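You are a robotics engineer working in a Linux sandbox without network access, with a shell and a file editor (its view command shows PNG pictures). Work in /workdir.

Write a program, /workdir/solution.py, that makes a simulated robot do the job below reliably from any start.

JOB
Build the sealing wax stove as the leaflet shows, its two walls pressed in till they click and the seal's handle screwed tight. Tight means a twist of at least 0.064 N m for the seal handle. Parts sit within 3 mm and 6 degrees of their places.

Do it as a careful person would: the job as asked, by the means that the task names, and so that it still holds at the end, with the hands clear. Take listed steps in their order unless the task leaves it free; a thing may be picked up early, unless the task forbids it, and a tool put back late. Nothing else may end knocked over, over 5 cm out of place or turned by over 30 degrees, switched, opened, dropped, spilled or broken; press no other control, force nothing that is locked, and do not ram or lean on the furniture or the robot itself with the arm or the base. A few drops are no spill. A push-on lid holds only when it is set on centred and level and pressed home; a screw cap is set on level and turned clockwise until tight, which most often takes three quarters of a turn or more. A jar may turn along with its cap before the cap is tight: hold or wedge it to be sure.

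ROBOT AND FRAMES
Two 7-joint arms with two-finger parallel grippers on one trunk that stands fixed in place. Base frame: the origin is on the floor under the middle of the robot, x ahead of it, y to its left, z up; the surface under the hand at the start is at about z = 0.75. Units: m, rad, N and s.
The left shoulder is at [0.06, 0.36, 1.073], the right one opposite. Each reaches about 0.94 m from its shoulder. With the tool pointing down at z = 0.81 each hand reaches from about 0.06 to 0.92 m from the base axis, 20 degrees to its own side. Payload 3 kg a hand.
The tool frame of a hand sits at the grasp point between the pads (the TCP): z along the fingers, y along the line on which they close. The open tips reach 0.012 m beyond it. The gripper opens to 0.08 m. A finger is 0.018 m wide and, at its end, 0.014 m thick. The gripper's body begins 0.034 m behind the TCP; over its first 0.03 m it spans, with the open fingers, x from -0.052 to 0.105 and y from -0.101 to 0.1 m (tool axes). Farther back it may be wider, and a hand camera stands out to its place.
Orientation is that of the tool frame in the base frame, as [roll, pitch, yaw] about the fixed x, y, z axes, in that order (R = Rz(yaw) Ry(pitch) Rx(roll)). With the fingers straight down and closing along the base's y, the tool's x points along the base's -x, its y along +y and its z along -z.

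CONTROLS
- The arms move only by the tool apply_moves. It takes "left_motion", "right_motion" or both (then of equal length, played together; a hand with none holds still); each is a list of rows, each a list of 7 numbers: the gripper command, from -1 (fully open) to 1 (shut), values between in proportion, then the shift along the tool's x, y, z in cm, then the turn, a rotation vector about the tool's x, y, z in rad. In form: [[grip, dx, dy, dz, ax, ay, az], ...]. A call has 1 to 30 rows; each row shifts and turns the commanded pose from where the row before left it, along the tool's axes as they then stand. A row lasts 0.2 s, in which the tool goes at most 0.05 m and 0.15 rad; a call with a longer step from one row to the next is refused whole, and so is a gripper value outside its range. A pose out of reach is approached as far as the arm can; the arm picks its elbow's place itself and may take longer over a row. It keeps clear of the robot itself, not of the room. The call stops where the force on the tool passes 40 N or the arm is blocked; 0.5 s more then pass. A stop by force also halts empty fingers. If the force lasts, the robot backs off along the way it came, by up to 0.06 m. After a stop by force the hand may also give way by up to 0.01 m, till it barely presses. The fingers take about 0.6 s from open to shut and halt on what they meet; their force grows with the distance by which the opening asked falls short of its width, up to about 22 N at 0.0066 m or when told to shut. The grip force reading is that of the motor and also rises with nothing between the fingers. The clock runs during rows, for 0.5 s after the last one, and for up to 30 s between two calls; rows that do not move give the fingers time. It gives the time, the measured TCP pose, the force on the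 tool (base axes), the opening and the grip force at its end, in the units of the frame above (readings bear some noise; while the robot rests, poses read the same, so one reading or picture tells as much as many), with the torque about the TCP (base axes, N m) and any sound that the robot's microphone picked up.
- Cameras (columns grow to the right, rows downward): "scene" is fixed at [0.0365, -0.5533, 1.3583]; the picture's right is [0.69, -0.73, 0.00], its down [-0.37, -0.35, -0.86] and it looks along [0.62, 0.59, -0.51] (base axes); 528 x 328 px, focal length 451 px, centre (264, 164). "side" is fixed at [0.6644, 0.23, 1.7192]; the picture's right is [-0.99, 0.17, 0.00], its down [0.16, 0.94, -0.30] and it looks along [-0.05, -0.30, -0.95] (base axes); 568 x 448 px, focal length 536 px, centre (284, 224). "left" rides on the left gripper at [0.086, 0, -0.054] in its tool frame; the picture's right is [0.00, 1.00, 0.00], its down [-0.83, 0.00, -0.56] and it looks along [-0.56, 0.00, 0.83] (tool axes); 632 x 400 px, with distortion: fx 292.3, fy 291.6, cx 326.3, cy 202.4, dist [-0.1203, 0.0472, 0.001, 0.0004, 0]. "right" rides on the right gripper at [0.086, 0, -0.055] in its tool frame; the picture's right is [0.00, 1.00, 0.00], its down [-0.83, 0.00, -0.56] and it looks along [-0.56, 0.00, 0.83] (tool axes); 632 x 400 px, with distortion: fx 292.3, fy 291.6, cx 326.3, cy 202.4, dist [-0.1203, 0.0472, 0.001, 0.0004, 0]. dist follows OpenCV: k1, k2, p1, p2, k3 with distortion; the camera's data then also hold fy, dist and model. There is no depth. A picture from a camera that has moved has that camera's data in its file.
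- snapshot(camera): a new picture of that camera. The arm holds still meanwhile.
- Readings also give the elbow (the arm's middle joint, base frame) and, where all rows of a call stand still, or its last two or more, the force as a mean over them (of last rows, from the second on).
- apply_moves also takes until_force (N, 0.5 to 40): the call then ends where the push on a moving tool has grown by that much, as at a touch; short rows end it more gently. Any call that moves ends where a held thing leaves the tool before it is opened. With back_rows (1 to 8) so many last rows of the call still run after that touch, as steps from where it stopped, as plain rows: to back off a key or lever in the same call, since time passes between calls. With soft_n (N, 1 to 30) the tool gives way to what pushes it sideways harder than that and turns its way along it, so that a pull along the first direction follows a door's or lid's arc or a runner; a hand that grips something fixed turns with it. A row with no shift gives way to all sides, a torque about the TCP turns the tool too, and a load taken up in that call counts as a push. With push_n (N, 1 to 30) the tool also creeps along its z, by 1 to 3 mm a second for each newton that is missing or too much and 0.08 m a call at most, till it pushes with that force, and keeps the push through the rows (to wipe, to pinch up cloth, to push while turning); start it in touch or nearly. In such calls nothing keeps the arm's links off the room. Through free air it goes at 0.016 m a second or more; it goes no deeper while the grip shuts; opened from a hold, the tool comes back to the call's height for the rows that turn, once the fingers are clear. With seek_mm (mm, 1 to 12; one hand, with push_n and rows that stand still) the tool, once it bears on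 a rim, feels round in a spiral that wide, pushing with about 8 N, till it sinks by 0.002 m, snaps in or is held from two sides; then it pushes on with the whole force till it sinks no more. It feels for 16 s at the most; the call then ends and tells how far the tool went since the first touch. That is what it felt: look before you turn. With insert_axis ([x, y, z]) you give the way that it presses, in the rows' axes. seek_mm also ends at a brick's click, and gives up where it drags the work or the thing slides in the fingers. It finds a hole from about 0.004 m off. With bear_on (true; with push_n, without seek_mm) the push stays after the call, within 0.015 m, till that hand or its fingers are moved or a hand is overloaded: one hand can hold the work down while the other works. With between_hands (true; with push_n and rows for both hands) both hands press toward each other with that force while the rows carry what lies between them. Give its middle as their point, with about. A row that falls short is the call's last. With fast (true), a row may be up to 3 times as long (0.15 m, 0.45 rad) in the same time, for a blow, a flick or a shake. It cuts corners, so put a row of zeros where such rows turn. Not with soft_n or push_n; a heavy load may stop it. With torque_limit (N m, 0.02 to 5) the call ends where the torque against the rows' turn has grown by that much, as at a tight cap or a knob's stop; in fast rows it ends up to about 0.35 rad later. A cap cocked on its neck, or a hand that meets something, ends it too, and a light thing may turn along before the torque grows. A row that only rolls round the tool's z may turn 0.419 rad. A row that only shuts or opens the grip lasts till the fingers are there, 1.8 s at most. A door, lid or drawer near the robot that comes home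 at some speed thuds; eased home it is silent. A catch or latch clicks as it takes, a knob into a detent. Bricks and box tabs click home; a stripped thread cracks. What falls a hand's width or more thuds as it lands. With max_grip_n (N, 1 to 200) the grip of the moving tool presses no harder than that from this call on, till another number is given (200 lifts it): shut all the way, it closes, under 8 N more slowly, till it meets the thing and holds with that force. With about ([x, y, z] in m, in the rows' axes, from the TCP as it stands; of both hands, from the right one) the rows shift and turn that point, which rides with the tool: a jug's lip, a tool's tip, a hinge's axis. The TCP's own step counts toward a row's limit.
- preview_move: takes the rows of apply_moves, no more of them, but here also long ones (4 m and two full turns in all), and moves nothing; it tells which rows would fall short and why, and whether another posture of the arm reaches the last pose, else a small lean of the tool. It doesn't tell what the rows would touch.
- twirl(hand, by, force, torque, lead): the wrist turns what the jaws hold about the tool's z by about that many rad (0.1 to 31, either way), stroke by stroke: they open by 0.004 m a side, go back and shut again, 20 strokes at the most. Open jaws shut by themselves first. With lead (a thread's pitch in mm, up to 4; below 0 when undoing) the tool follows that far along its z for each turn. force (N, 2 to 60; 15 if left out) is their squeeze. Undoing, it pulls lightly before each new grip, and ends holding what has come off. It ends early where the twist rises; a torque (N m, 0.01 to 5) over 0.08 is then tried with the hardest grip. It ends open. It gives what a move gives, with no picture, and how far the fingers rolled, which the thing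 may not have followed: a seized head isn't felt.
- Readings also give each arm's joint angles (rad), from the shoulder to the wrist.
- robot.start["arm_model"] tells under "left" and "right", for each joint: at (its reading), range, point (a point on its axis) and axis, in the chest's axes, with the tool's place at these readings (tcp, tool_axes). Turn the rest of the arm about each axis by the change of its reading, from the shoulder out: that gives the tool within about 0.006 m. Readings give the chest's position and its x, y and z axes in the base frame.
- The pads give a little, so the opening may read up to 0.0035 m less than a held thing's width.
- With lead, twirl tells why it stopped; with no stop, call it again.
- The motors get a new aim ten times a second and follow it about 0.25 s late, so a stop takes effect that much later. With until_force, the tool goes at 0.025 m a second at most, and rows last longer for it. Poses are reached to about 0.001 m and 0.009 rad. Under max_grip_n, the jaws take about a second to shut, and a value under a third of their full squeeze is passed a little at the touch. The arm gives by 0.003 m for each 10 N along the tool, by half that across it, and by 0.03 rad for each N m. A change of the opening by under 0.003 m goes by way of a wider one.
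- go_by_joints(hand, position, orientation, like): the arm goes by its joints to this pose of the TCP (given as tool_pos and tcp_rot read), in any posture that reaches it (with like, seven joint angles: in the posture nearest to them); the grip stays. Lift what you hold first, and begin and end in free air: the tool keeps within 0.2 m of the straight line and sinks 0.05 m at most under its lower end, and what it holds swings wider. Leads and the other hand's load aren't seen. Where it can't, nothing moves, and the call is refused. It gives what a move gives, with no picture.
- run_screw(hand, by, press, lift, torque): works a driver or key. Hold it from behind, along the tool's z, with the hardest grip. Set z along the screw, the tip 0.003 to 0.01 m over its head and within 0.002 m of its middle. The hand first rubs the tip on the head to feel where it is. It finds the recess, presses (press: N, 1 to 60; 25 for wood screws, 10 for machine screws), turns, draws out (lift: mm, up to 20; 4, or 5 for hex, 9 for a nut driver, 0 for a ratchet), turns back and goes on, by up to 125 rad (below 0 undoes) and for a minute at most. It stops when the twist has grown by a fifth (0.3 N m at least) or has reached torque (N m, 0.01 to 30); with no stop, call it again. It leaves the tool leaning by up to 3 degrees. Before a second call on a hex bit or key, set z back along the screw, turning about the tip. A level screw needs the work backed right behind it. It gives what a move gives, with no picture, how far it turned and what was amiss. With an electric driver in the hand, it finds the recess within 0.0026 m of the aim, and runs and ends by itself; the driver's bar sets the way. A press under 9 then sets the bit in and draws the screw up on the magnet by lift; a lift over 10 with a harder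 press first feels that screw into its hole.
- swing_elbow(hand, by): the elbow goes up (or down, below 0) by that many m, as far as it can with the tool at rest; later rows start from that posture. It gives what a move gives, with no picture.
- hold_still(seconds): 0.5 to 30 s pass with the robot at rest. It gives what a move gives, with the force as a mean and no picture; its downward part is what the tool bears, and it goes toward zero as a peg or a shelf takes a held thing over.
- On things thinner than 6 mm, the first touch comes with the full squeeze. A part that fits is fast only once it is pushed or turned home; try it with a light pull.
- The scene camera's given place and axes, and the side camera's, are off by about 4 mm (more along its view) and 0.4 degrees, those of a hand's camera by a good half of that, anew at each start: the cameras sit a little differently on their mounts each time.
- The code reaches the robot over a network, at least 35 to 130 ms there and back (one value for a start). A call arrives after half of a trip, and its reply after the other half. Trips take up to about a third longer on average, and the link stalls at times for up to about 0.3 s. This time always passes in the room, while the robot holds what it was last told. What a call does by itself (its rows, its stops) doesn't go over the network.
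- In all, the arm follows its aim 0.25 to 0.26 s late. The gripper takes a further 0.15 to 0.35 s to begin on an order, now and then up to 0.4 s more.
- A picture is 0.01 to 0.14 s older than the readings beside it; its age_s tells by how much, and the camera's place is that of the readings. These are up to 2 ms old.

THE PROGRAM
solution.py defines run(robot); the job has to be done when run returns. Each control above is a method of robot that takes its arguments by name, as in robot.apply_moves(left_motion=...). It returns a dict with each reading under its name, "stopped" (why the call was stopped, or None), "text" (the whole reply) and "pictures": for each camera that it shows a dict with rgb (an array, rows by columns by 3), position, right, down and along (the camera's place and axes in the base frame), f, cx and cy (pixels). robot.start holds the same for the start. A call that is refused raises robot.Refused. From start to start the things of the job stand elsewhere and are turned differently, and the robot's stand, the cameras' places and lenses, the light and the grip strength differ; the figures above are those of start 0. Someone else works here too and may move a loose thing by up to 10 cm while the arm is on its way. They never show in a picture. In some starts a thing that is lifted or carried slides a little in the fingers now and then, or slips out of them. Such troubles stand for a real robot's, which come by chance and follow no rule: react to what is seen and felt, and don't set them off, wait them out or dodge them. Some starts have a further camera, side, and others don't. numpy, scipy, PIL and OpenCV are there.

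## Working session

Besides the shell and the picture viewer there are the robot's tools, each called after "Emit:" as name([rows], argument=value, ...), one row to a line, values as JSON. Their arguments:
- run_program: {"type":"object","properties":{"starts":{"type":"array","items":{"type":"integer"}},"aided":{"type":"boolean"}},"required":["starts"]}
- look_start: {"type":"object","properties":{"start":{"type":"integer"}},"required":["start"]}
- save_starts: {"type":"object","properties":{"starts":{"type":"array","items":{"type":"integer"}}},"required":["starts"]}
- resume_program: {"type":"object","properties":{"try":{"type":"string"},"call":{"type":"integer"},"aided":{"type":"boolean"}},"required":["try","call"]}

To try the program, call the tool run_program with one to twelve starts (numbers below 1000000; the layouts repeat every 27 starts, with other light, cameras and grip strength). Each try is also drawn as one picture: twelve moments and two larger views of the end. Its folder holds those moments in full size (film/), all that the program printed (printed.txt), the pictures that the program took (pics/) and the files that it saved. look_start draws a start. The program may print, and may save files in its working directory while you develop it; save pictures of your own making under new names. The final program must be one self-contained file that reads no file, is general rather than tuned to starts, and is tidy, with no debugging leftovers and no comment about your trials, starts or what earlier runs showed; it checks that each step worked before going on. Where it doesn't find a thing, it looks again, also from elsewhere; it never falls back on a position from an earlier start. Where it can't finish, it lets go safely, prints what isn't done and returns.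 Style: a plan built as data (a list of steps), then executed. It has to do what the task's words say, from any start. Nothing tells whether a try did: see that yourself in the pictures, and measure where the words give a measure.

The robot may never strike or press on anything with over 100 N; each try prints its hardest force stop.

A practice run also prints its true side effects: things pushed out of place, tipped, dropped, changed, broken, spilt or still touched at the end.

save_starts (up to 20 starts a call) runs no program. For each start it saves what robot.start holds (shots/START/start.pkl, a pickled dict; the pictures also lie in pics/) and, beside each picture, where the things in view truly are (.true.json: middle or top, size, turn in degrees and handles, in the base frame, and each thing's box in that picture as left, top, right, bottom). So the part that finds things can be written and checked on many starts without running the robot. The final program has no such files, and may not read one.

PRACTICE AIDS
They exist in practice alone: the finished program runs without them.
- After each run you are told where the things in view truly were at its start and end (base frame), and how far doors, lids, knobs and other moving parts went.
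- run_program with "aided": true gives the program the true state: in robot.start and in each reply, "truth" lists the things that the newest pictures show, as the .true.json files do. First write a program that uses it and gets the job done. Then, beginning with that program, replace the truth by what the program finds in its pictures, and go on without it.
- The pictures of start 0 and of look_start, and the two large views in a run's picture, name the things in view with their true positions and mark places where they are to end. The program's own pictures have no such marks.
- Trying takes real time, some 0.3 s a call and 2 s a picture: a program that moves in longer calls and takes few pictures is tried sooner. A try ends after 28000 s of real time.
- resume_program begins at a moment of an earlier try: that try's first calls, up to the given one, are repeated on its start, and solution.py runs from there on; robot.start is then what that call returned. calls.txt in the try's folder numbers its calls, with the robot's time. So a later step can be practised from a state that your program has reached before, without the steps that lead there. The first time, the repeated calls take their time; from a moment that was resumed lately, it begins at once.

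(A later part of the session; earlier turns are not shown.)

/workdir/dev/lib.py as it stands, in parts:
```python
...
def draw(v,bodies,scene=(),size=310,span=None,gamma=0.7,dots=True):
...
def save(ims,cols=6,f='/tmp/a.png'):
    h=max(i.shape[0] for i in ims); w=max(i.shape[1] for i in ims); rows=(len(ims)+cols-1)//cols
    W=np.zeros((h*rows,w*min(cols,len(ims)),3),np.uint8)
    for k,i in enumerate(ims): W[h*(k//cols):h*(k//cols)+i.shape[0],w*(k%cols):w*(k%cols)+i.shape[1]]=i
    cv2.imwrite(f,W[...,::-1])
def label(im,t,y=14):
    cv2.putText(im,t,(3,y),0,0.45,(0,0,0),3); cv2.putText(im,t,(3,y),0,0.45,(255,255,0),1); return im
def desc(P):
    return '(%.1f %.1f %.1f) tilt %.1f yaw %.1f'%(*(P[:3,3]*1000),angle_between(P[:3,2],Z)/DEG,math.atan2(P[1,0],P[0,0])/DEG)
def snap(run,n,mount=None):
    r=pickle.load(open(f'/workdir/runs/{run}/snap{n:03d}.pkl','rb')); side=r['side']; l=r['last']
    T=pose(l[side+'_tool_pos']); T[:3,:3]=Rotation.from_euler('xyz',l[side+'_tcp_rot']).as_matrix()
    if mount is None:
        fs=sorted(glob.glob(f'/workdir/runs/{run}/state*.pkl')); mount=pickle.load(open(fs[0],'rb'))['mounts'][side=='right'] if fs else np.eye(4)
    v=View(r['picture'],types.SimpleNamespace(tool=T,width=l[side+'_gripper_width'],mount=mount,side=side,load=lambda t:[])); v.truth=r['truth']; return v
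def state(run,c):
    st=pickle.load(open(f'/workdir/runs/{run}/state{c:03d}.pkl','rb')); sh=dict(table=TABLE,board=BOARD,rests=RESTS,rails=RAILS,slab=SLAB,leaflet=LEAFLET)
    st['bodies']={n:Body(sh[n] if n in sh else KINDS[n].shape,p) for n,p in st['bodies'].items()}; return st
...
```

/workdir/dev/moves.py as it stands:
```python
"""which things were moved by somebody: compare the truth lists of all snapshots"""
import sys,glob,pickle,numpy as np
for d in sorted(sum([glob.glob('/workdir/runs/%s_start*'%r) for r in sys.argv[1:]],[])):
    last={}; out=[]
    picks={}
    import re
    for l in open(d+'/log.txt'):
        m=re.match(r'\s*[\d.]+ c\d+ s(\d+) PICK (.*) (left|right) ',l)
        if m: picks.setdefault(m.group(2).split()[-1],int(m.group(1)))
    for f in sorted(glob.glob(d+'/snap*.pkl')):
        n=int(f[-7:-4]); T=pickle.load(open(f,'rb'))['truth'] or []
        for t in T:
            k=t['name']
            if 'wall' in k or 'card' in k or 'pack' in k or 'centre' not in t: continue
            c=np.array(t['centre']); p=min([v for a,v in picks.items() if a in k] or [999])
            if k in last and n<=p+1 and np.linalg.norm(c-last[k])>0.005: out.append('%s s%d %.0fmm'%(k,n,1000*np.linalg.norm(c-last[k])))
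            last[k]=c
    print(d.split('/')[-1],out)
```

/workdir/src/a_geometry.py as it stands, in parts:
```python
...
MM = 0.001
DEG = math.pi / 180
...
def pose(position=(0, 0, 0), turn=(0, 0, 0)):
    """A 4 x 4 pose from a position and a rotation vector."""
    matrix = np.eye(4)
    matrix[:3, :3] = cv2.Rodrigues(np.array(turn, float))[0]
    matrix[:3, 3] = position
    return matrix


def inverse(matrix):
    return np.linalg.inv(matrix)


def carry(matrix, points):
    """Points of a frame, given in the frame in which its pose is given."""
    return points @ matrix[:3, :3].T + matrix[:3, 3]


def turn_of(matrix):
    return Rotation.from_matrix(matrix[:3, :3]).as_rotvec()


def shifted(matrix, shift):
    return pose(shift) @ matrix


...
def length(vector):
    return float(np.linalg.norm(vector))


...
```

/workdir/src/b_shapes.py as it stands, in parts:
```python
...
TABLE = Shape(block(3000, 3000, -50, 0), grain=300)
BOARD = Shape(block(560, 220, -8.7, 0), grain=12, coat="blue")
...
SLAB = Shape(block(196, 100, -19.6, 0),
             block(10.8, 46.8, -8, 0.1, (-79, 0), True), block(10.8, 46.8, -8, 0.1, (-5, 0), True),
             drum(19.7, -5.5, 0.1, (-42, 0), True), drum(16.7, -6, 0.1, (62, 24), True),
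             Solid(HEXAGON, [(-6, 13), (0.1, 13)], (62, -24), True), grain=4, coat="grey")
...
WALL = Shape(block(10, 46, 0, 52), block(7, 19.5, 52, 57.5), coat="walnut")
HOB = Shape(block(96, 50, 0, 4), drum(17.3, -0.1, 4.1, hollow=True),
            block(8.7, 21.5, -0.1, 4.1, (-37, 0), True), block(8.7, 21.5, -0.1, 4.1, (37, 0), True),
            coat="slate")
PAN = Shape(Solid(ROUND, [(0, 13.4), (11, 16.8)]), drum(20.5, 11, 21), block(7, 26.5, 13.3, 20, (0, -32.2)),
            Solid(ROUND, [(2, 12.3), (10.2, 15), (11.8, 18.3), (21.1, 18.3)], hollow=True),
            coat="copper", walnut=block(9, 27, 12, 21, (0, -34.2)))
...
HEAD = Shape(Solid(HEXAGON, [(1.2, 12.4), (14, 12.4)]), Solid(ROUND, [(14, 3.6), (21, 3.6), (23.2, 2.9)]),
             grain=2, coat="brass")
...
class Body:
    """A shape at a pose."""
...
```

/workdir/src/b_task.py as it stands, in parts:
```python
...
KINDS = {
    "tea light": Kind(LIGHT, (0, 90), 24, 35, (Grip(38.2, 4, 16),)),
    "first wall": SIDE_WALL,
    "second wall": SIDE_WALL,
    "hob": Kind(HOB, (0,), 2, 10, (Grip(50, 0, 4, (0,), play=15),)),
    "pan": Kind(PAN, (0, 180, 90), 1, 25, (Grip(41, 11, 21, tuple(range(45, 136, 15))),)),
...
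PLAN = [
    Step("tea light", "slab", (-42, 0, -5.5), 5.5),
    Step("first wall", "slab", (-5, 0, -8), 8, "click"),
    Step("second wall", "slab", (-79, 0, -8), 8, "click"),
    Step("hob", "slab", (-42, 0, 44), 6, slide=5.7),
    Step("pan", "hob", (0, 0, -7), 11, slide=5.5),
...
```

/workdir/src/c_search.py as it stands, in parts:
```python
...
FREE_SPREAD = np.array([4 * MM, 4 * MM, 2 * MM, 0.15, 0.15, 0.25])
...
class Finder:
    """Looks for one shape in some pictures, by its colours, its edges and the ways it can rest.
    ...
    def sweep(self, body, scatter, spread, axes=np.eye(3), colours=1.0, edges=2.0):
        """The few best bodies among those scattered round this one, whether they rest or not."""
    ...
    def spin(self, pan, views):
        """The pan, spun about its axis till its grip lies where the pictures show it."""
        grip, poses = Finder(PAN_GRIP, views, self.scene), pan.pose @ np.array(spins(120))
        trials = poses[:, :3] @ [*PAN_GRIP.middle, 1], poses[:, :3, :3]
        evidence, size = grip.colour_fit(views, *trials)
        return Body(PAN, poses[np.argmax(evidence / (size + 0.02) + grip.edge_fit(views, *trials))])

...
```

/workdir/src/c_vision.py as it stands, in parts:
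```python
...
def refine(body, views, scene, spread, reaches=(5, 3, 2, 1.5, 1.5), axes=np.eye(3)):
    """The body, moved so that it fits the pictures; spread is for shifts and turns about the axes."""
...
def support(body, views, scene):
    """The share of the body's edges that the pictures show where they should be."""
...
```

View /tmp/a.png

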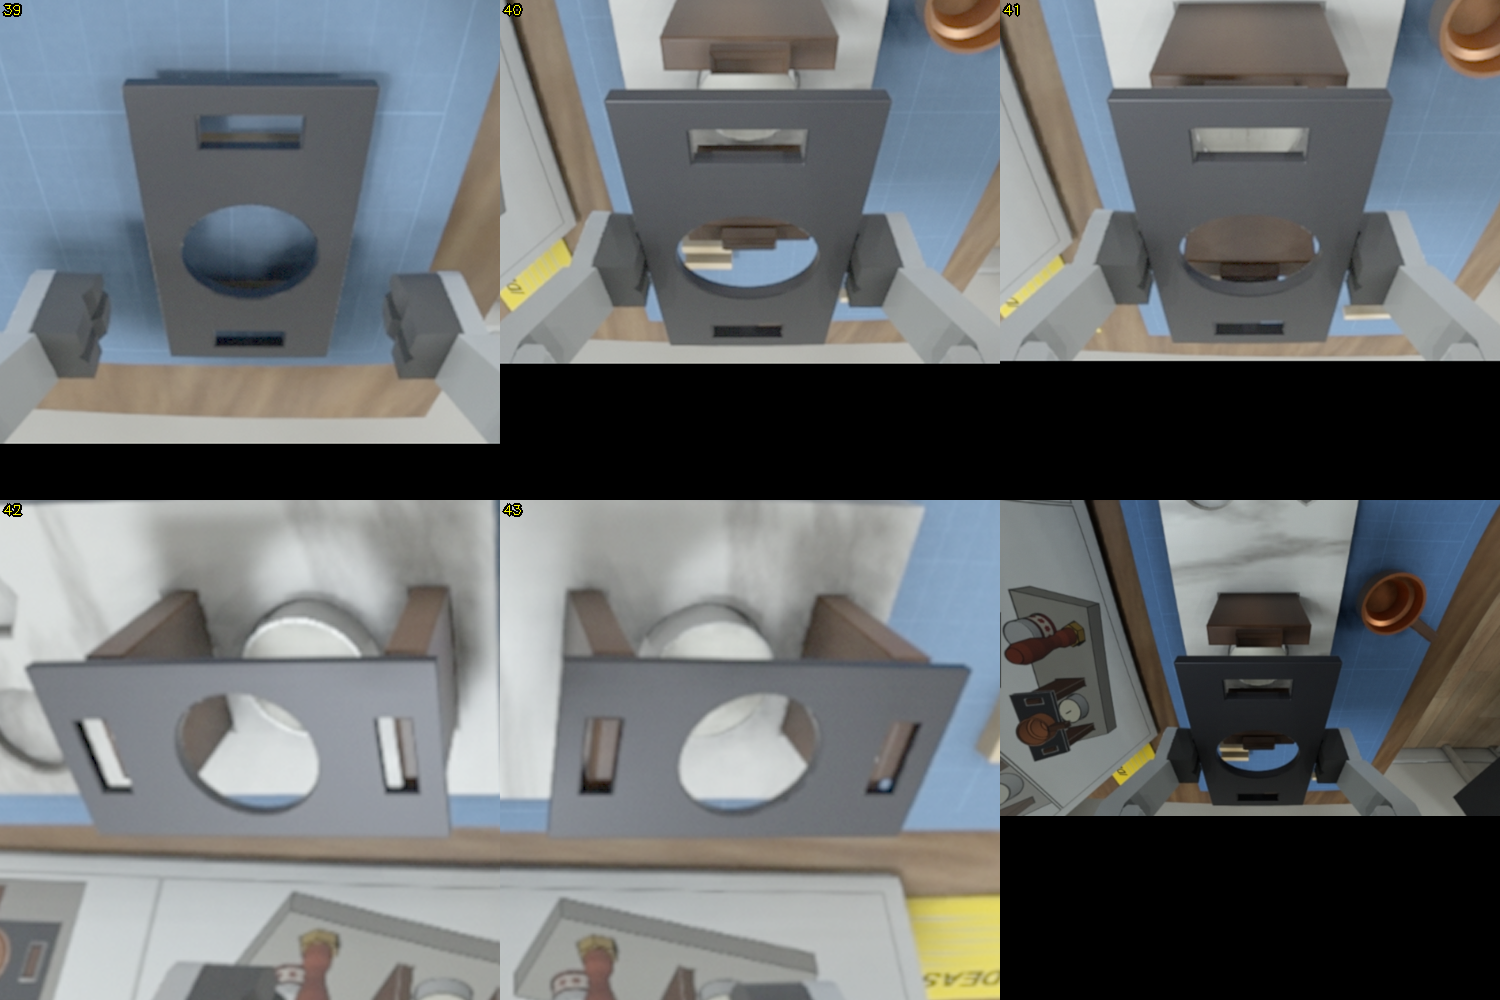

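```bash
cd /workdir/dev && cat > t25.py <<'EOF'
from lib import *
run='021_start44'; st=state(run,139); B=st['bodies']
ims=[]
for n in (40,41):
    v=snap(run,n); t=[t for t in v.truth if t['name']=='hob plate'][0]; axes=v.tool[:3,:3]
    print(n,'tool',desc(v.tool),t['centre'])
    res=[]
    for dx in (-3,-2,-1,0,1,2,3):
      for dz in (-1.5,0,1.5):
        b=Body(HOB,pose(np.array(t['centre'])+(0,dx*MM,(dz-2)*MM),Z*t['yaw']*DEG))
        b=refine(b,[v],[],np.array([1.5 * MM, MM, 1.5 * MM, 0.03, 0.06, 0.06]),(4,3,2,1.5),axes); res.append((support(b,[v],[]),b))
    res.sort(key=lambda r:-r[0])
    for s,b in res[::3]: print('  %.2f'%s,desc(b.pose),'in hand',(carry(inverse(v.tool),b.middle)*1000).round(1))
    ims.append(draw(v,[res[0][1]],size=750,span=0.11,gamma=0.5))
save(ims,2)
EOF
python t25.py; grep mount ../runs/021_start44/log.txt
```

```text
40 tool (633.3 48.7 858.6) tilt 179.6 yaw -88.3 [0.633, 0.048, 0.855]
  0.52 (633.6 52.0 852.8) tilt 1.2 yaw -88.5 in hand [-3.3 -0.4  3.8]
  0.50 (633.7 49.6 853.3) tilt 0.3 yaw -88.4 in hand [-0.9 -0.4  3.3]
  0.49 (633.6 49.5 853.3) tilt 0.3 yaw -88.4 in hand [-0.8 -0.4  3.3]
  0.35 (633.5 47.4 853.8) tilt 0.5 yaw -88.0 in hand [ 1.3 -0.2  2.8]
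  0.34 (633.6 47.4 853.8) tilt 0.6 yaw -88.1 in hand [ 1.3 -0.3  2.8]
  0.34 (633.8 43.8 853.0) tilt 1.0 yaw -88.5 in hand [ 4.9 -0.3  3.6]
  0.33 (633.6 47.4 853.8) tilt 0.6 yaw -88.2 in hand [ 1.3 -0.3  2.8]
41 tool (632.7 46.0 844.4) tilt 179.9 yaw -88.3 [0.633, 0.045, 0.841]
  0.50 (633.2 46.6 838.6) tilt 0.4 yaw -88.5 in hand [-0.6 -0.5  3.8]
  0.50 (633.2 46.7 838.6) tilt 0.4 yaw -88.5 in hand [-0.6 -0.5  3.8]
  0.50 (633.2 46.6 838.6) tilt 0.4 yaw -88.5 in hand [-0.6 -0.5  3.8]
  0.50 (633.2 46.7 838.5) tilt 0.4 yaw -88.5 in hand [-0.7 -0.5  3.9]
  0.32 (633.1 44.1 839.1) tilt 0.9 yaw -88.2 in hand [ 2.  -0.3  3.3]
  0.32 (633.2 44.2 838.9) tilt 1.0 yaw -88.2 in hand [ 1.8 -0.4  3.5]
  0.28 (633.2 43.7 838.0) tilt 1.2 yaw -88.4 in hand [ 2.3 -0.4  4.4]
  30.9 c26 s8 mount right [-1.1 -0.2 -0.3  0.4  0.2  0.1  3.4 -0.3 -0.4] [np.float64(0.69), np.float64(0.59), np.float64(0.63)]
  45.2 c36 s11 mount left [-0.8  0.1  0.8  1.4  0.6  3.6 -2.6 -3.1  0.7] [np.float64(0.75), np.float64(0.59), np.float64(0.65)]
```

View /tmp/a.png

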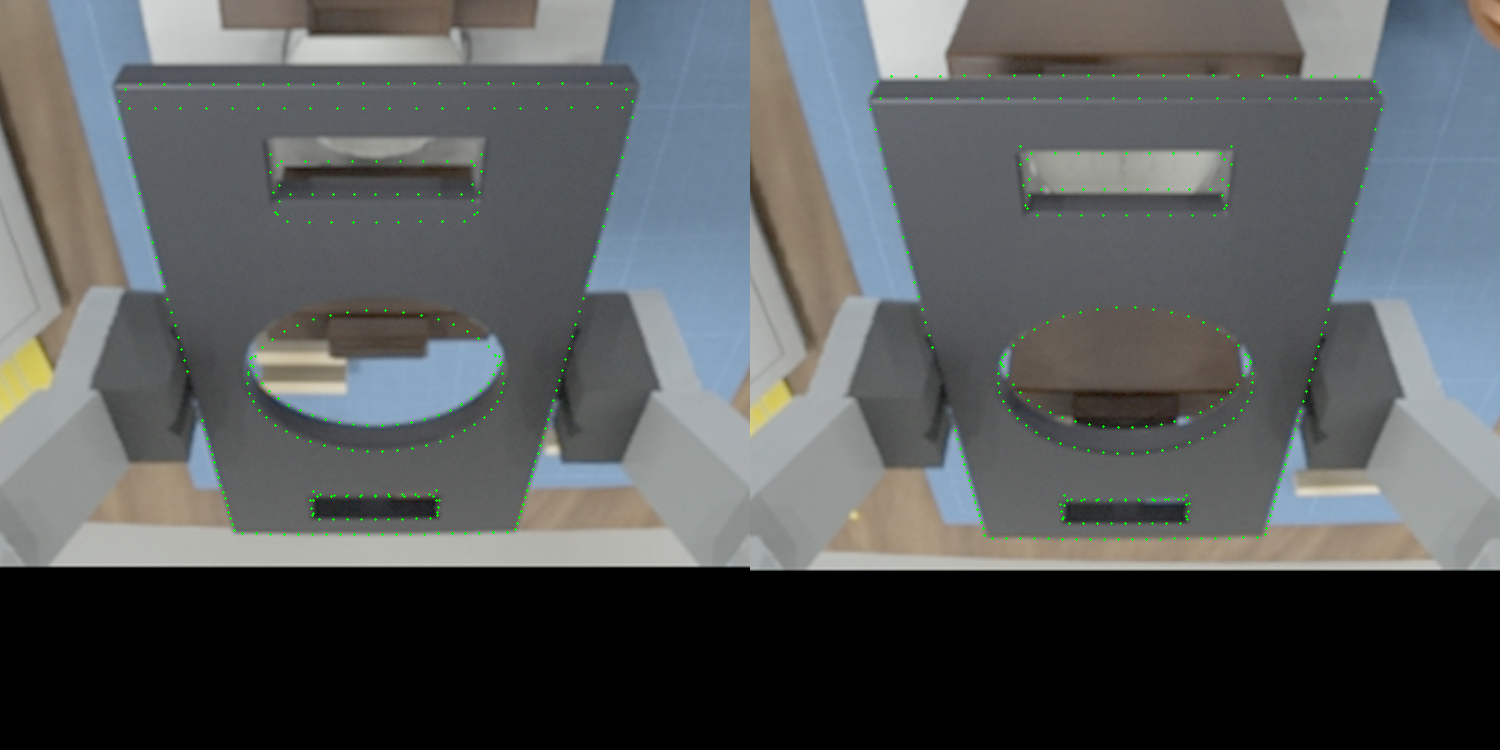

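```bash
cd /workdir && python dev/moves.py 021; grep -h -B1 "no longer" runs/021_start{28,48,53}/log.txt | cut -c1-150; for s in 35 39 47; do grep -B9 -m1 PRESS runs/021_start$s/log.txt | grep -E "apply|height|VERIFY" | cut -c1-230; done; grep -B4 -A1 "pop" runs/021_start53/log.txt | cut -c1-230; grep -B6 "did not come up" runs/021_start53/log.txt | cut -c1-200
```

```text
021_start28 ['wax bead pot s51 91mm']
021_start35 []
021_start39 []
021_start44 ['melting pan s15 55mm']
021_start46 []
021_start47 []
021_start48 []
021_start53 ['wax bead pot s55 91mm']
 324.9 c203 s51   still there pot 0.02 [0.3 0.4 0. ]
 326.8 c204 s51 TROUBLE the pot is no longer where it was
--
  97.4 c58 s18   still there tea light 0.12 [0.3 2.4 0. ]
  99.6 c59 s18 TROUBLE the tea light is no longer where it was
--
 353.9 c218 s55   still there pot 0.03 [ 0.3 -0.   0. ]
 355.9 c219 s55 TROUBLE the pot is no longer where it was
 225.6 c142 s38    > apply l {'until_force': 5}   z827.2 F [0.2, -0.3, -1.1] M [0.0, 0.02, 0.0] w9.6
 227.7 c143 s38    > apply l {'until_force': 2.5}  row 7: touch z822.2 F [-1.1, -0.7, -0.2] M [0.01, -0.02, 0.0] w9.6
 227.7 c143 s38   height 6.0
 229.9 c144 s38    > apply l {'push_n': 12, 'insert_axis': [0.0, -0.0, 1.0], 'seek_mm': 3}  row 3: it sank and bears again, or is held from two sides z814.0 F [-0.3, -0.4, -0.8] M [0.0, 0.01, 0.0] w9.6
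 238.8 c152 s40 VERIFY second wall share 0.54 [ 0.1 -0.  -0.9] [-0.1  0.1  0.4]
 184.5 c114 s30    > apply l {'until_force': 5}   z825.8 F [-0.7, 0.6, 0.8] M [0.0, -0.03, 0.02] w9.9
 187.1 c116 s30    > apply l {'until_force': 2.5}  row 5: touch z821.9 F [-0.1, -0.2, -0.2] M [0.01, -0.03, 0.0] w9.9
 187.1 c116 s30   height 6.9
 189.8 c117 s30    > apply l {'push_n': 12, 'insert_axis': [-0.01, -0.0, 1.0], 'seek_mm': 3}  row 3: it sank and bears again, or is held from two sides z813.1 F [-0.6, 0.2, -1.2] M [0.04, 0.03, -0.01] w9.9
 198.7 c125 s32 VERIFY second wall share 0.68 [-0.1 -0.1  0.6] [-0.1  0.1 -0.2]
 153.5 c91 s25    > apply l {'until_force': 5}   z838.0 F [0.5, -0.3, 0.2] M [0.0, -0.01, 0.03] w9.5
 155.8 c93 s25    > apply l {'until_force': 2.5}  row 3: touch z836.0 F [-0.4, 0.8, 0.5] M [-0.04, 0.01, 0.0] w9.5
 155.8 c93 s25   height 8.6
 163.5 c94 s25    > apply l {'push_n': 12, 'insert_axis': [0.12, 0.01, 0.99], 'seek_mm': 3}  row 3: it sank and bears again, or is held from two sides z826.0 F [0.3, 0.5, 0.0] M [0.0, -0.05, -0.01] w9.6
 170.0 c102 s27 VERIFY first wall share 0.59 [-0.1 -0.2  1. ] [-0.5 -0.7  0.8]
 209.0 c128 s34    > apply l {'until_force': 5}   z826.3 F [0.0, -0.2, -0.7] M [-0.01, 0.0, -0.01] w9.9
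 209.0 c128 s34   over rim (528.3 28.9 781.4) T0.4 y-92.8 target (528.3 28.4 770.3) T0.0 y-92.8
 212.4 c129 s34    > apply l {'until_force': 2.5} ['heard: snap'] row 14: touch z814.6 F [-0.8, -0.9, -1.8] M [-0.02, 0.09, 0.03] w9.9
 212.4 c129 s34   height -0.6
 220.0 c130 s34    > apply l {'push_n': 12, 'insert_axis': [0.0, -0.0, 1.0], 'seek_mm': 3} ['heard: pop'] row 3: it sank and bears again, or is held from two sides z813.3 F [1.0, -0.4, -0.9] M [0.0, -0.02, -0.02] w9.9
 226.8 c138 s36   slab 0.65 (524.2 -50.8 778.3) T0.0 y-92.8
 374.9 c237 s61     TRUTH pot err [ 0.6 -0.8  1.1] tilt 0/0 yaw -108/-164.0
 374.9 c237 s61 PICK pot right cost 0.5 (661.6 -416.8 774.4) T180.0 y176.9 w32 (544.9 -114.4 796.3) T180.0 y-107.6 
 379.2 c241 s62   still there pot 0.69 [-0.  -0.3  0. ]
 381.8 c242 s62    > apply r {'until_force': 4}   z774.1 F [0.3, 0.0, -0.9] M [0.01, -0.02, 0.07] w48.2
 383.6 c243 s62    > apply r {'max_grip_n': 15}   z774.2 F [0.3, 0.2, -0.1] M [0.0, 0.0, 0.0] w31.6
 385.9 c244 s62    > apply r {}  row 7: the held thing left the tool z793.4 F [0.1, 0.3, 0.3] M [-0.01, 0.0, -0.01] w11.5
 388.7 c246 s62 TROUBLE the pot did not come up with the hand
```

```bash
cd /workdir && grep -E " s(1[5-9]|2[0-2]) " runs/021_start48/log.txt | cut -c1-150 | head -20; cd dev; cat > t25.py <<'EOF'
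from lib import *
run='021_start48'; ims=[]
for n in (16,17,18,19,20):
    v=snap(run,n); t=[t for t in v.truth if t['name']=='tea light']; print(n,[x['centre'] for x in t])
    ims.append(label(cv2.resize(v.rgb,(500,316)),str(n)))
save(ims,3)
EOF
python t25.py
```

```text
  84.6 c48 s15   candidate second wall 0.56 (550.5 314.4 758.8) T0.0 y90.0
  84.6 c48 s15     TRUTH second wall err [ 0.5 -0.6 -0.4] tilt 0/0 yaw 90/-90.0
  84.6 c48 s15 STATE tea light call 48 cpu 43
  91.5 c54 s17   candidate tea light 0.54 (484.7 -63.0 753.6) T0.0 y-147.6
  91.5 c54 s17     TRUTH tea light err [ 2.7 -2.  -5.4] tilt 0/0 yaw -148/85.0
  91.5 c54 s17 PICK tea light left cost 1.0 (484.7 -63.0 773.6) T180.0 y-132.6 w38 (525.4 121.5 792.8) T180.0 y179.8 
  97.4 c58 s18   still there tea light 0.12 [0.3 2.4 0. ]
  99.6 c59 s18 TROUBLE the tea light is no longer where it was
  99.6 c59 s18 STATE tea light call 59 cpu 47
 105.8 c65 s20   candidate tea light 0.67 (483.2 -61.6 756.9) T0.0 y-146.0
 105.8 c65 s20     TRUTH tea light err [ 1.2 -0.6 -2.1] tilt 0/0 yaw -146/85.0
 105.8 c65 s20 PICK tea light left cost 1.0 (483.2 -61.6 776.9) T180.0 y-131.0 w38 (525.4 121.5 792.8) T180.0 y179.8 
 112.2 c69 s21   still there tea light 0.39 [0.5 2.1 0. ]
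 114.4 c70 s21    > apply l {'until_force': 4}   z776.8 F [0.2, -0.2, 0.3] M [0.0, 0.02, -0.01] w54.2
 116.0 c71 s21    > apply l {'max_grip_n': 15}   z776.9 F [0.7, -0.3, -0.3] M [-0.01, -0.01, 0.0] w37.3
 121.1 c75 s22   load [0.54 0.45] moved [-0.9 -0.3 -0.6] [-0.   2.4 -0. ]
 121.1 c75 s22     TRUTH tea light err [ 1.2 -0.3 -1. ] tilt 2/0 yaw 165/36.0
 121.1 c75 s22   slab 0.59 (525.5 79.6 778.3) T0.0 y-90.2
 125.8 c76 s22    > apply l {'until_force': 5}   z808.3 F [-0.3, 0.9, 0.3] M [-0.01, -0.02, 0.02] w37.3
16 [[0.482, -0.061, 0.767]]
17 [[0.482, -0.061, 0.767]]
18 [[0.482, -0.061, 0.767]]
19 [[0.482, -0.061, 0.767]]
20 [[0.482, -0.061, 0.767]]
```

View /tmp/a.png

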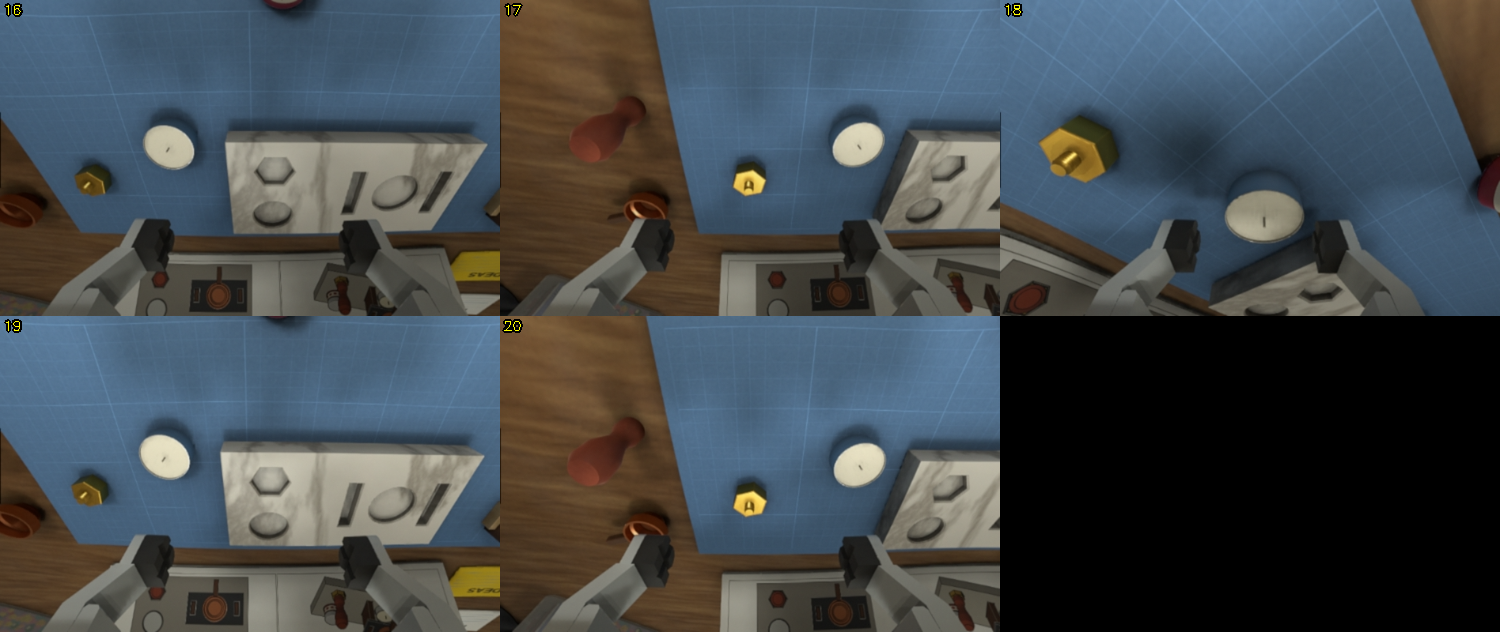

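```bash
cd /workdir/dev && cat > t26.py <<'EOF'
"""offline seat check: true seats and seats displaced as if the part were perched"""
from lib import *
import re,devtools; devtools.G.quiet=True
STEP={s.part:s for s in PLAN}
def cases(runs):
    for d in sorted(sum([glob.glob('/workdir/runs/%s*'%r) for r in runs],[])):
        run=d.split('/')[-1]; L=open(d+'/log.txt').read().split('\n'); seen=set()
        for i,l in enumerate(L):
            m=re.match(r'\s*[\d.]+ c(\d+) s(\d+) VERIFY (.*) share',l)
            if not m or m.group(3) in seen: continue
            seen.add(m.group(3)); c=int(m.group(1))
            f=[int(x[-7:-4]) for x in sorted(glob.glob(d+'/state???.pkl')) if int(x[-7:-4])==c]
            if not f: continue
            yield run,int(m.group(2)),m.group(3),state(run,c)['bodies'],L[i+1].split('err')[-1][:20]
def judge(name,seat,views,scene):
    depth=STEP[name].depth*MM; finder=Finder(seat.shape,views,scene)
    own=[seat,finder.spin(seat,views)] if seat.shape is PAN else [seat]
    perched=Body(seat.shape,shifted(seat.pose,Z*depth*0.6))
    others=finder.sweep(perched,(2.5*MM,2.5*MM,depth/2,.06,.06,.03),FREE_SPREAD*0.4,colours=0.3)
    fit=lambda b:refine(b,views,scene,FREE_SPREAD*0.5,(4,3,2,1.5))
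    res=[]
    for b in own+others:
        b=fit(b); sh=b.middle-seat.middle; tu=turn_of(inverse(seat.pose)@b.pose)
        ok=length(sh[:2])<2.5*MM and abs(sh[2])<2*MM and length(tu[:2])<6*DEG and (abs(tu[2])<4*DEG or KINDS[name].symmetry==24)
        res.append((support(b,views,scene),ok))
    a=max([s for s,ok in res if ok],default=0); b=max([s for s,ok in res if not ok],default=0)
    return a,b,res[0][0]*res[0][1]
rng=np.random.default_rng(0)
for run,n,name,B,err in cases(sys.argv[1:]):
    views=[snap(run,n-1),snap(run,n)]; scene=[b for k,b in B.items() if k!=name]; seat=B[name]
    a=rng.uniform(0,6.3); off=np.array([2.5*math.cos(a),2.5*math.sin(a),min(STEP[name].depth,6)])*MM
    up=[Body(b.shape,shifted(b.pose,-off)) if b.shape in (SLAB,HOB,WALL,HEAD,BOARD,TABLE) else b for b in scene]
    print(run[4:].replace('start',''),name.split()[-1],'true %.2f %.2f %.2f'%judge(name,seat,views,scene),'| false %.2f %.2f %.2f'%judge(name,Body(seat.shape,shifted(seat.pose,-off)),views,up),err,flush=True)
EOF
(timeout 550 python t26.py 020 > /tmp/o1.txt 2>&1 & timeout 550 python t26.py 021 > /tmp/o2.txt 2>&1; wait; cat /tmp/o1.txt /tmp/o2.txt | sort -k2,2 -k4,4 | awk '{print $1,$2,$4,$5,"|",$9,$10,$11}' | paste - - - )
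```

```text
35 handle 0.66 0.00 | 0.00 0.65 0.00	46 handle 0.71 0.00 | 0.40 0.72 0.40	48 handle 0.72 0.00 | 0.00 0.72 0.00
53 handle 0.73 0.00 | 0.00 0.73 0.00	28 handle 0.74 0.00 | 0.00 0.75 0.00	47 handle 0.74 0.00 | 0.00 0.74 0.00
39 handle 0.77 0.00 | 0.20 0.77 0.20	2 head 0.50 0.00 | 0.25 0.47 0.25	28 head 0.50 0.00 | 0.19 0.48 0.19
6 head 0.53 0.00 | 0.00 0.49 0.00	35 head 0.54 0.00 | 0.25 0.51 0.25	48 head 0.55 0.00 | 0.00 0.49 0.00
16 head 0.56 0.00 | 0.36 0.53 0.36	46 head 0.56 0.00 | 0.30 0.53 0.30	7 head 0.56 0.00 | 0.29 0.53 0.29
4 head 0.57 0.00 | 0.28 0.54 0.28	5 head 0.58 0.00 | 0.29 0.56 0.29	13 head 0.59 0.00 | 0.00 0.54 0.00
53 head 0.59 0.00 | 0.36 0.55 0.36	39 head 0.60 0.00 | 0.30 0.57 0.30	47 head 0.62 0.00 | 0.35 0.59 0.35
15 head 0.63 0.00 | 0.26 0.58 0.26	44 hob 0.40 0.55 | 0.26 0.55 0.26	2 hob 0.55 0.00 | 0.00 0.52 0.00
46 hob 0.55 0.00 | 0.00 0.53 0.00	35 hob 0.58 0.00 | 0.32 0.57 0.32	5 hob 0.59 0.00 | 0.00 0.55 0.00
7 hob 0.64 0.00 | 0.00 0.61 0.00	28 hob 0.65 0.00 | 0.00 0.61 0.00	47 hob 0.65 0.00 | 0.00 0.61 0.00
13 hob 0.66 0.00 | 0.00 0.62 0.00	39 hob 0.67 0.00 | 0.00 0.65 0.00	4 hob 0.67 0.00 | 0.00 0.63 0.00
16 hob 0.68 0.00 | 0.00 0.65 0.00	48 hob 0.68 0.00 | 0.00 0.64 0.00	53 hob 0.68 0.00 | 0.00 0.65 0.00
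6 hob 0.69 0.00 | 0.00 0.65 0.00	47 light 0.57 0.00 | 0.00 0.54 0.00	2 light 0.58 0.00 | 0.00 0.56 0.00
44 light 0.58 0.00 | 0.00 0.50 0.00	16 light 0.59 0.00 | 0.31 0.59 0.31	35 light 0.60 0.00 | 0.48 0.57 0.48
46 light 0.61 0.00 | 0.28 0.56 0.28	28 light 0.62 0.00 | 0.46 0.58 0.46	4 light 0.62 0.00 | 0.29 0.56 0.29
5 light 0.62 0.00 | 0.00 0.54 0.00	15 light 0.63 0.00 | 0.00 0.59 0.00	13 light 0.65 0.00 | 0.00 0.60 0.00
48 light 0.65 0.00 | 0.46 0.60 0.46	6 light 0.65 0.00 | 0.00 0.59 0.00	39 light 0.69 0.00 | 0.30 0.66 0.30
53 light 0.69 0.00 | 0.00 0.65 0.00	2 pan 0.53 0.50 | 0.38 0.51 0.38	5 pan 0.55 0.31 | 0.00 0.50 0.00
35 pan 0.58 0.35 | 0.00 0.57 0.00	46 pan 0.58 0.30 | 0.00 0.43 0.00	4 pan 0.60 0.00 | 0.38 0.60 0.38
47 pan 0.61 0.57 | 0.00 0.59 0.00	7 pan 0.61 0.31 | 0.00 0.60 0.00	15 pan 0.62 0.31 | 0.00 0.60 0.00
16 pan 0.62 0.00 | 0.36 0.61 0.36	53 pan 0.62 0.56 | 0.00 0.60 0.00	13 pan 0.63 0.00 | 0.00 0.41 0.00
28 pan 0.63 0.35 | 0.26 0.62 0.26	39 pan 0.63 0.44 | 0.00 0.63 0.00	48 pan 0.64 0.00 | 0.00 0.62 0.00
6 pan 0.64 0.00 | 0.00 0.63 0.00	2 pot 0.51 0.00 | 0.37 0.45 0.37	35 pot 0.54 0.00 | 0.28 0.50 0.28
28 pot 0.55 0.00 | 0.30 0.54 0.30	5 pot 0.57 0.00 | 0.37 0.50 0.37	16 pot 0.58 0.00 | 0.32 0.53 0.32
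4 pot 0.58 0.00 | 0.34 0.54 0.34	46 pot 0.59 0.00 | 0.00 0.52 0.00	15 pot 0.61 0.00 | 0.29 0.57 0.29
7 pot 0.61 0.00 | 0.28 0.55 0.28	13 pot 0.63 0.00 | 0.35 0.58 0.35	47 pot 0.63 0.00 | 0.35 0.55 0.35
6 pot 0.63 0.00 | 0.35 0.59 0.35	53 pot 0.65 0.00 | 0.39 0.59 0.39	39 pot 0.67 0.00 | 0.00 0.58 0.00
48 pot 0.69 0.00 | 0.36 0.66 0.36	2 wall 0.45 0.00 | 0.27 0.38 0.27	7 wall 0.50 0.00 | 0.30 0.43 0.30
7 wall 0.50 0.00 | 0.33 0.45 0.33	2 wall 0.52 0.00 | 0.00 0.47 0.00	48 wall 0.53 0.00 | 0.34 0.48 0.34
6 wall 0.54 0.00 | 0.00 0.49 0.00	16 wall 0.55 0.00 | 0.00 0.48 0.00	48 wall 0.55 0.00 | 0.32 0.49 0.32
5 wall 0.55 0.00 | 0.00 0.50 0.00	46 wall 0.56 0.00 | 0.38 0.51 0.38	47 wall 0.56 0.00 | 0.33 0.51 0.33
13 wall 0.57 0.00 | 0.34 0.50 0.34	15 wall 0.57 0.00 | 0.34 0.50 0.34	15 wall 0.57 0.00 | 0.36 0.51 0.36
53 wall 0.57 0.00 | 0.00 0.48 0.00	35 wall 0.58 0.00 | 0.00 0.48 0.00	4 wall 0.58 0.00 | 0.38 0.53 0.38
13 wall 0.59 0.00 | 0.00 0.54 0.00	4 wall 0.59 0.00 | 0.37 0.54 0.37	46 wall 0.59 0.00 | 0.34 0.48 0.34
5 wall 0.59 0.00 | 0.35 0.53 0.35	16 wall 0.60 0.00 | 0.00 0.53 0.00	44 wall 0.62 0.31 | 0.36 0.56 0.36
28 wall 0.63 0.00 | 0.00 0.57 0.00	44 wall 0.63 0.00 | 0.35 0.54 0.35	6 wall 0.63 0.00 | 0.38 0.56 0.38
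28 wall 0.67 0.00 | 0.38 0.58 0.38	39 wall 0.71 0.00 | 0.00 0.61 0.00	
```

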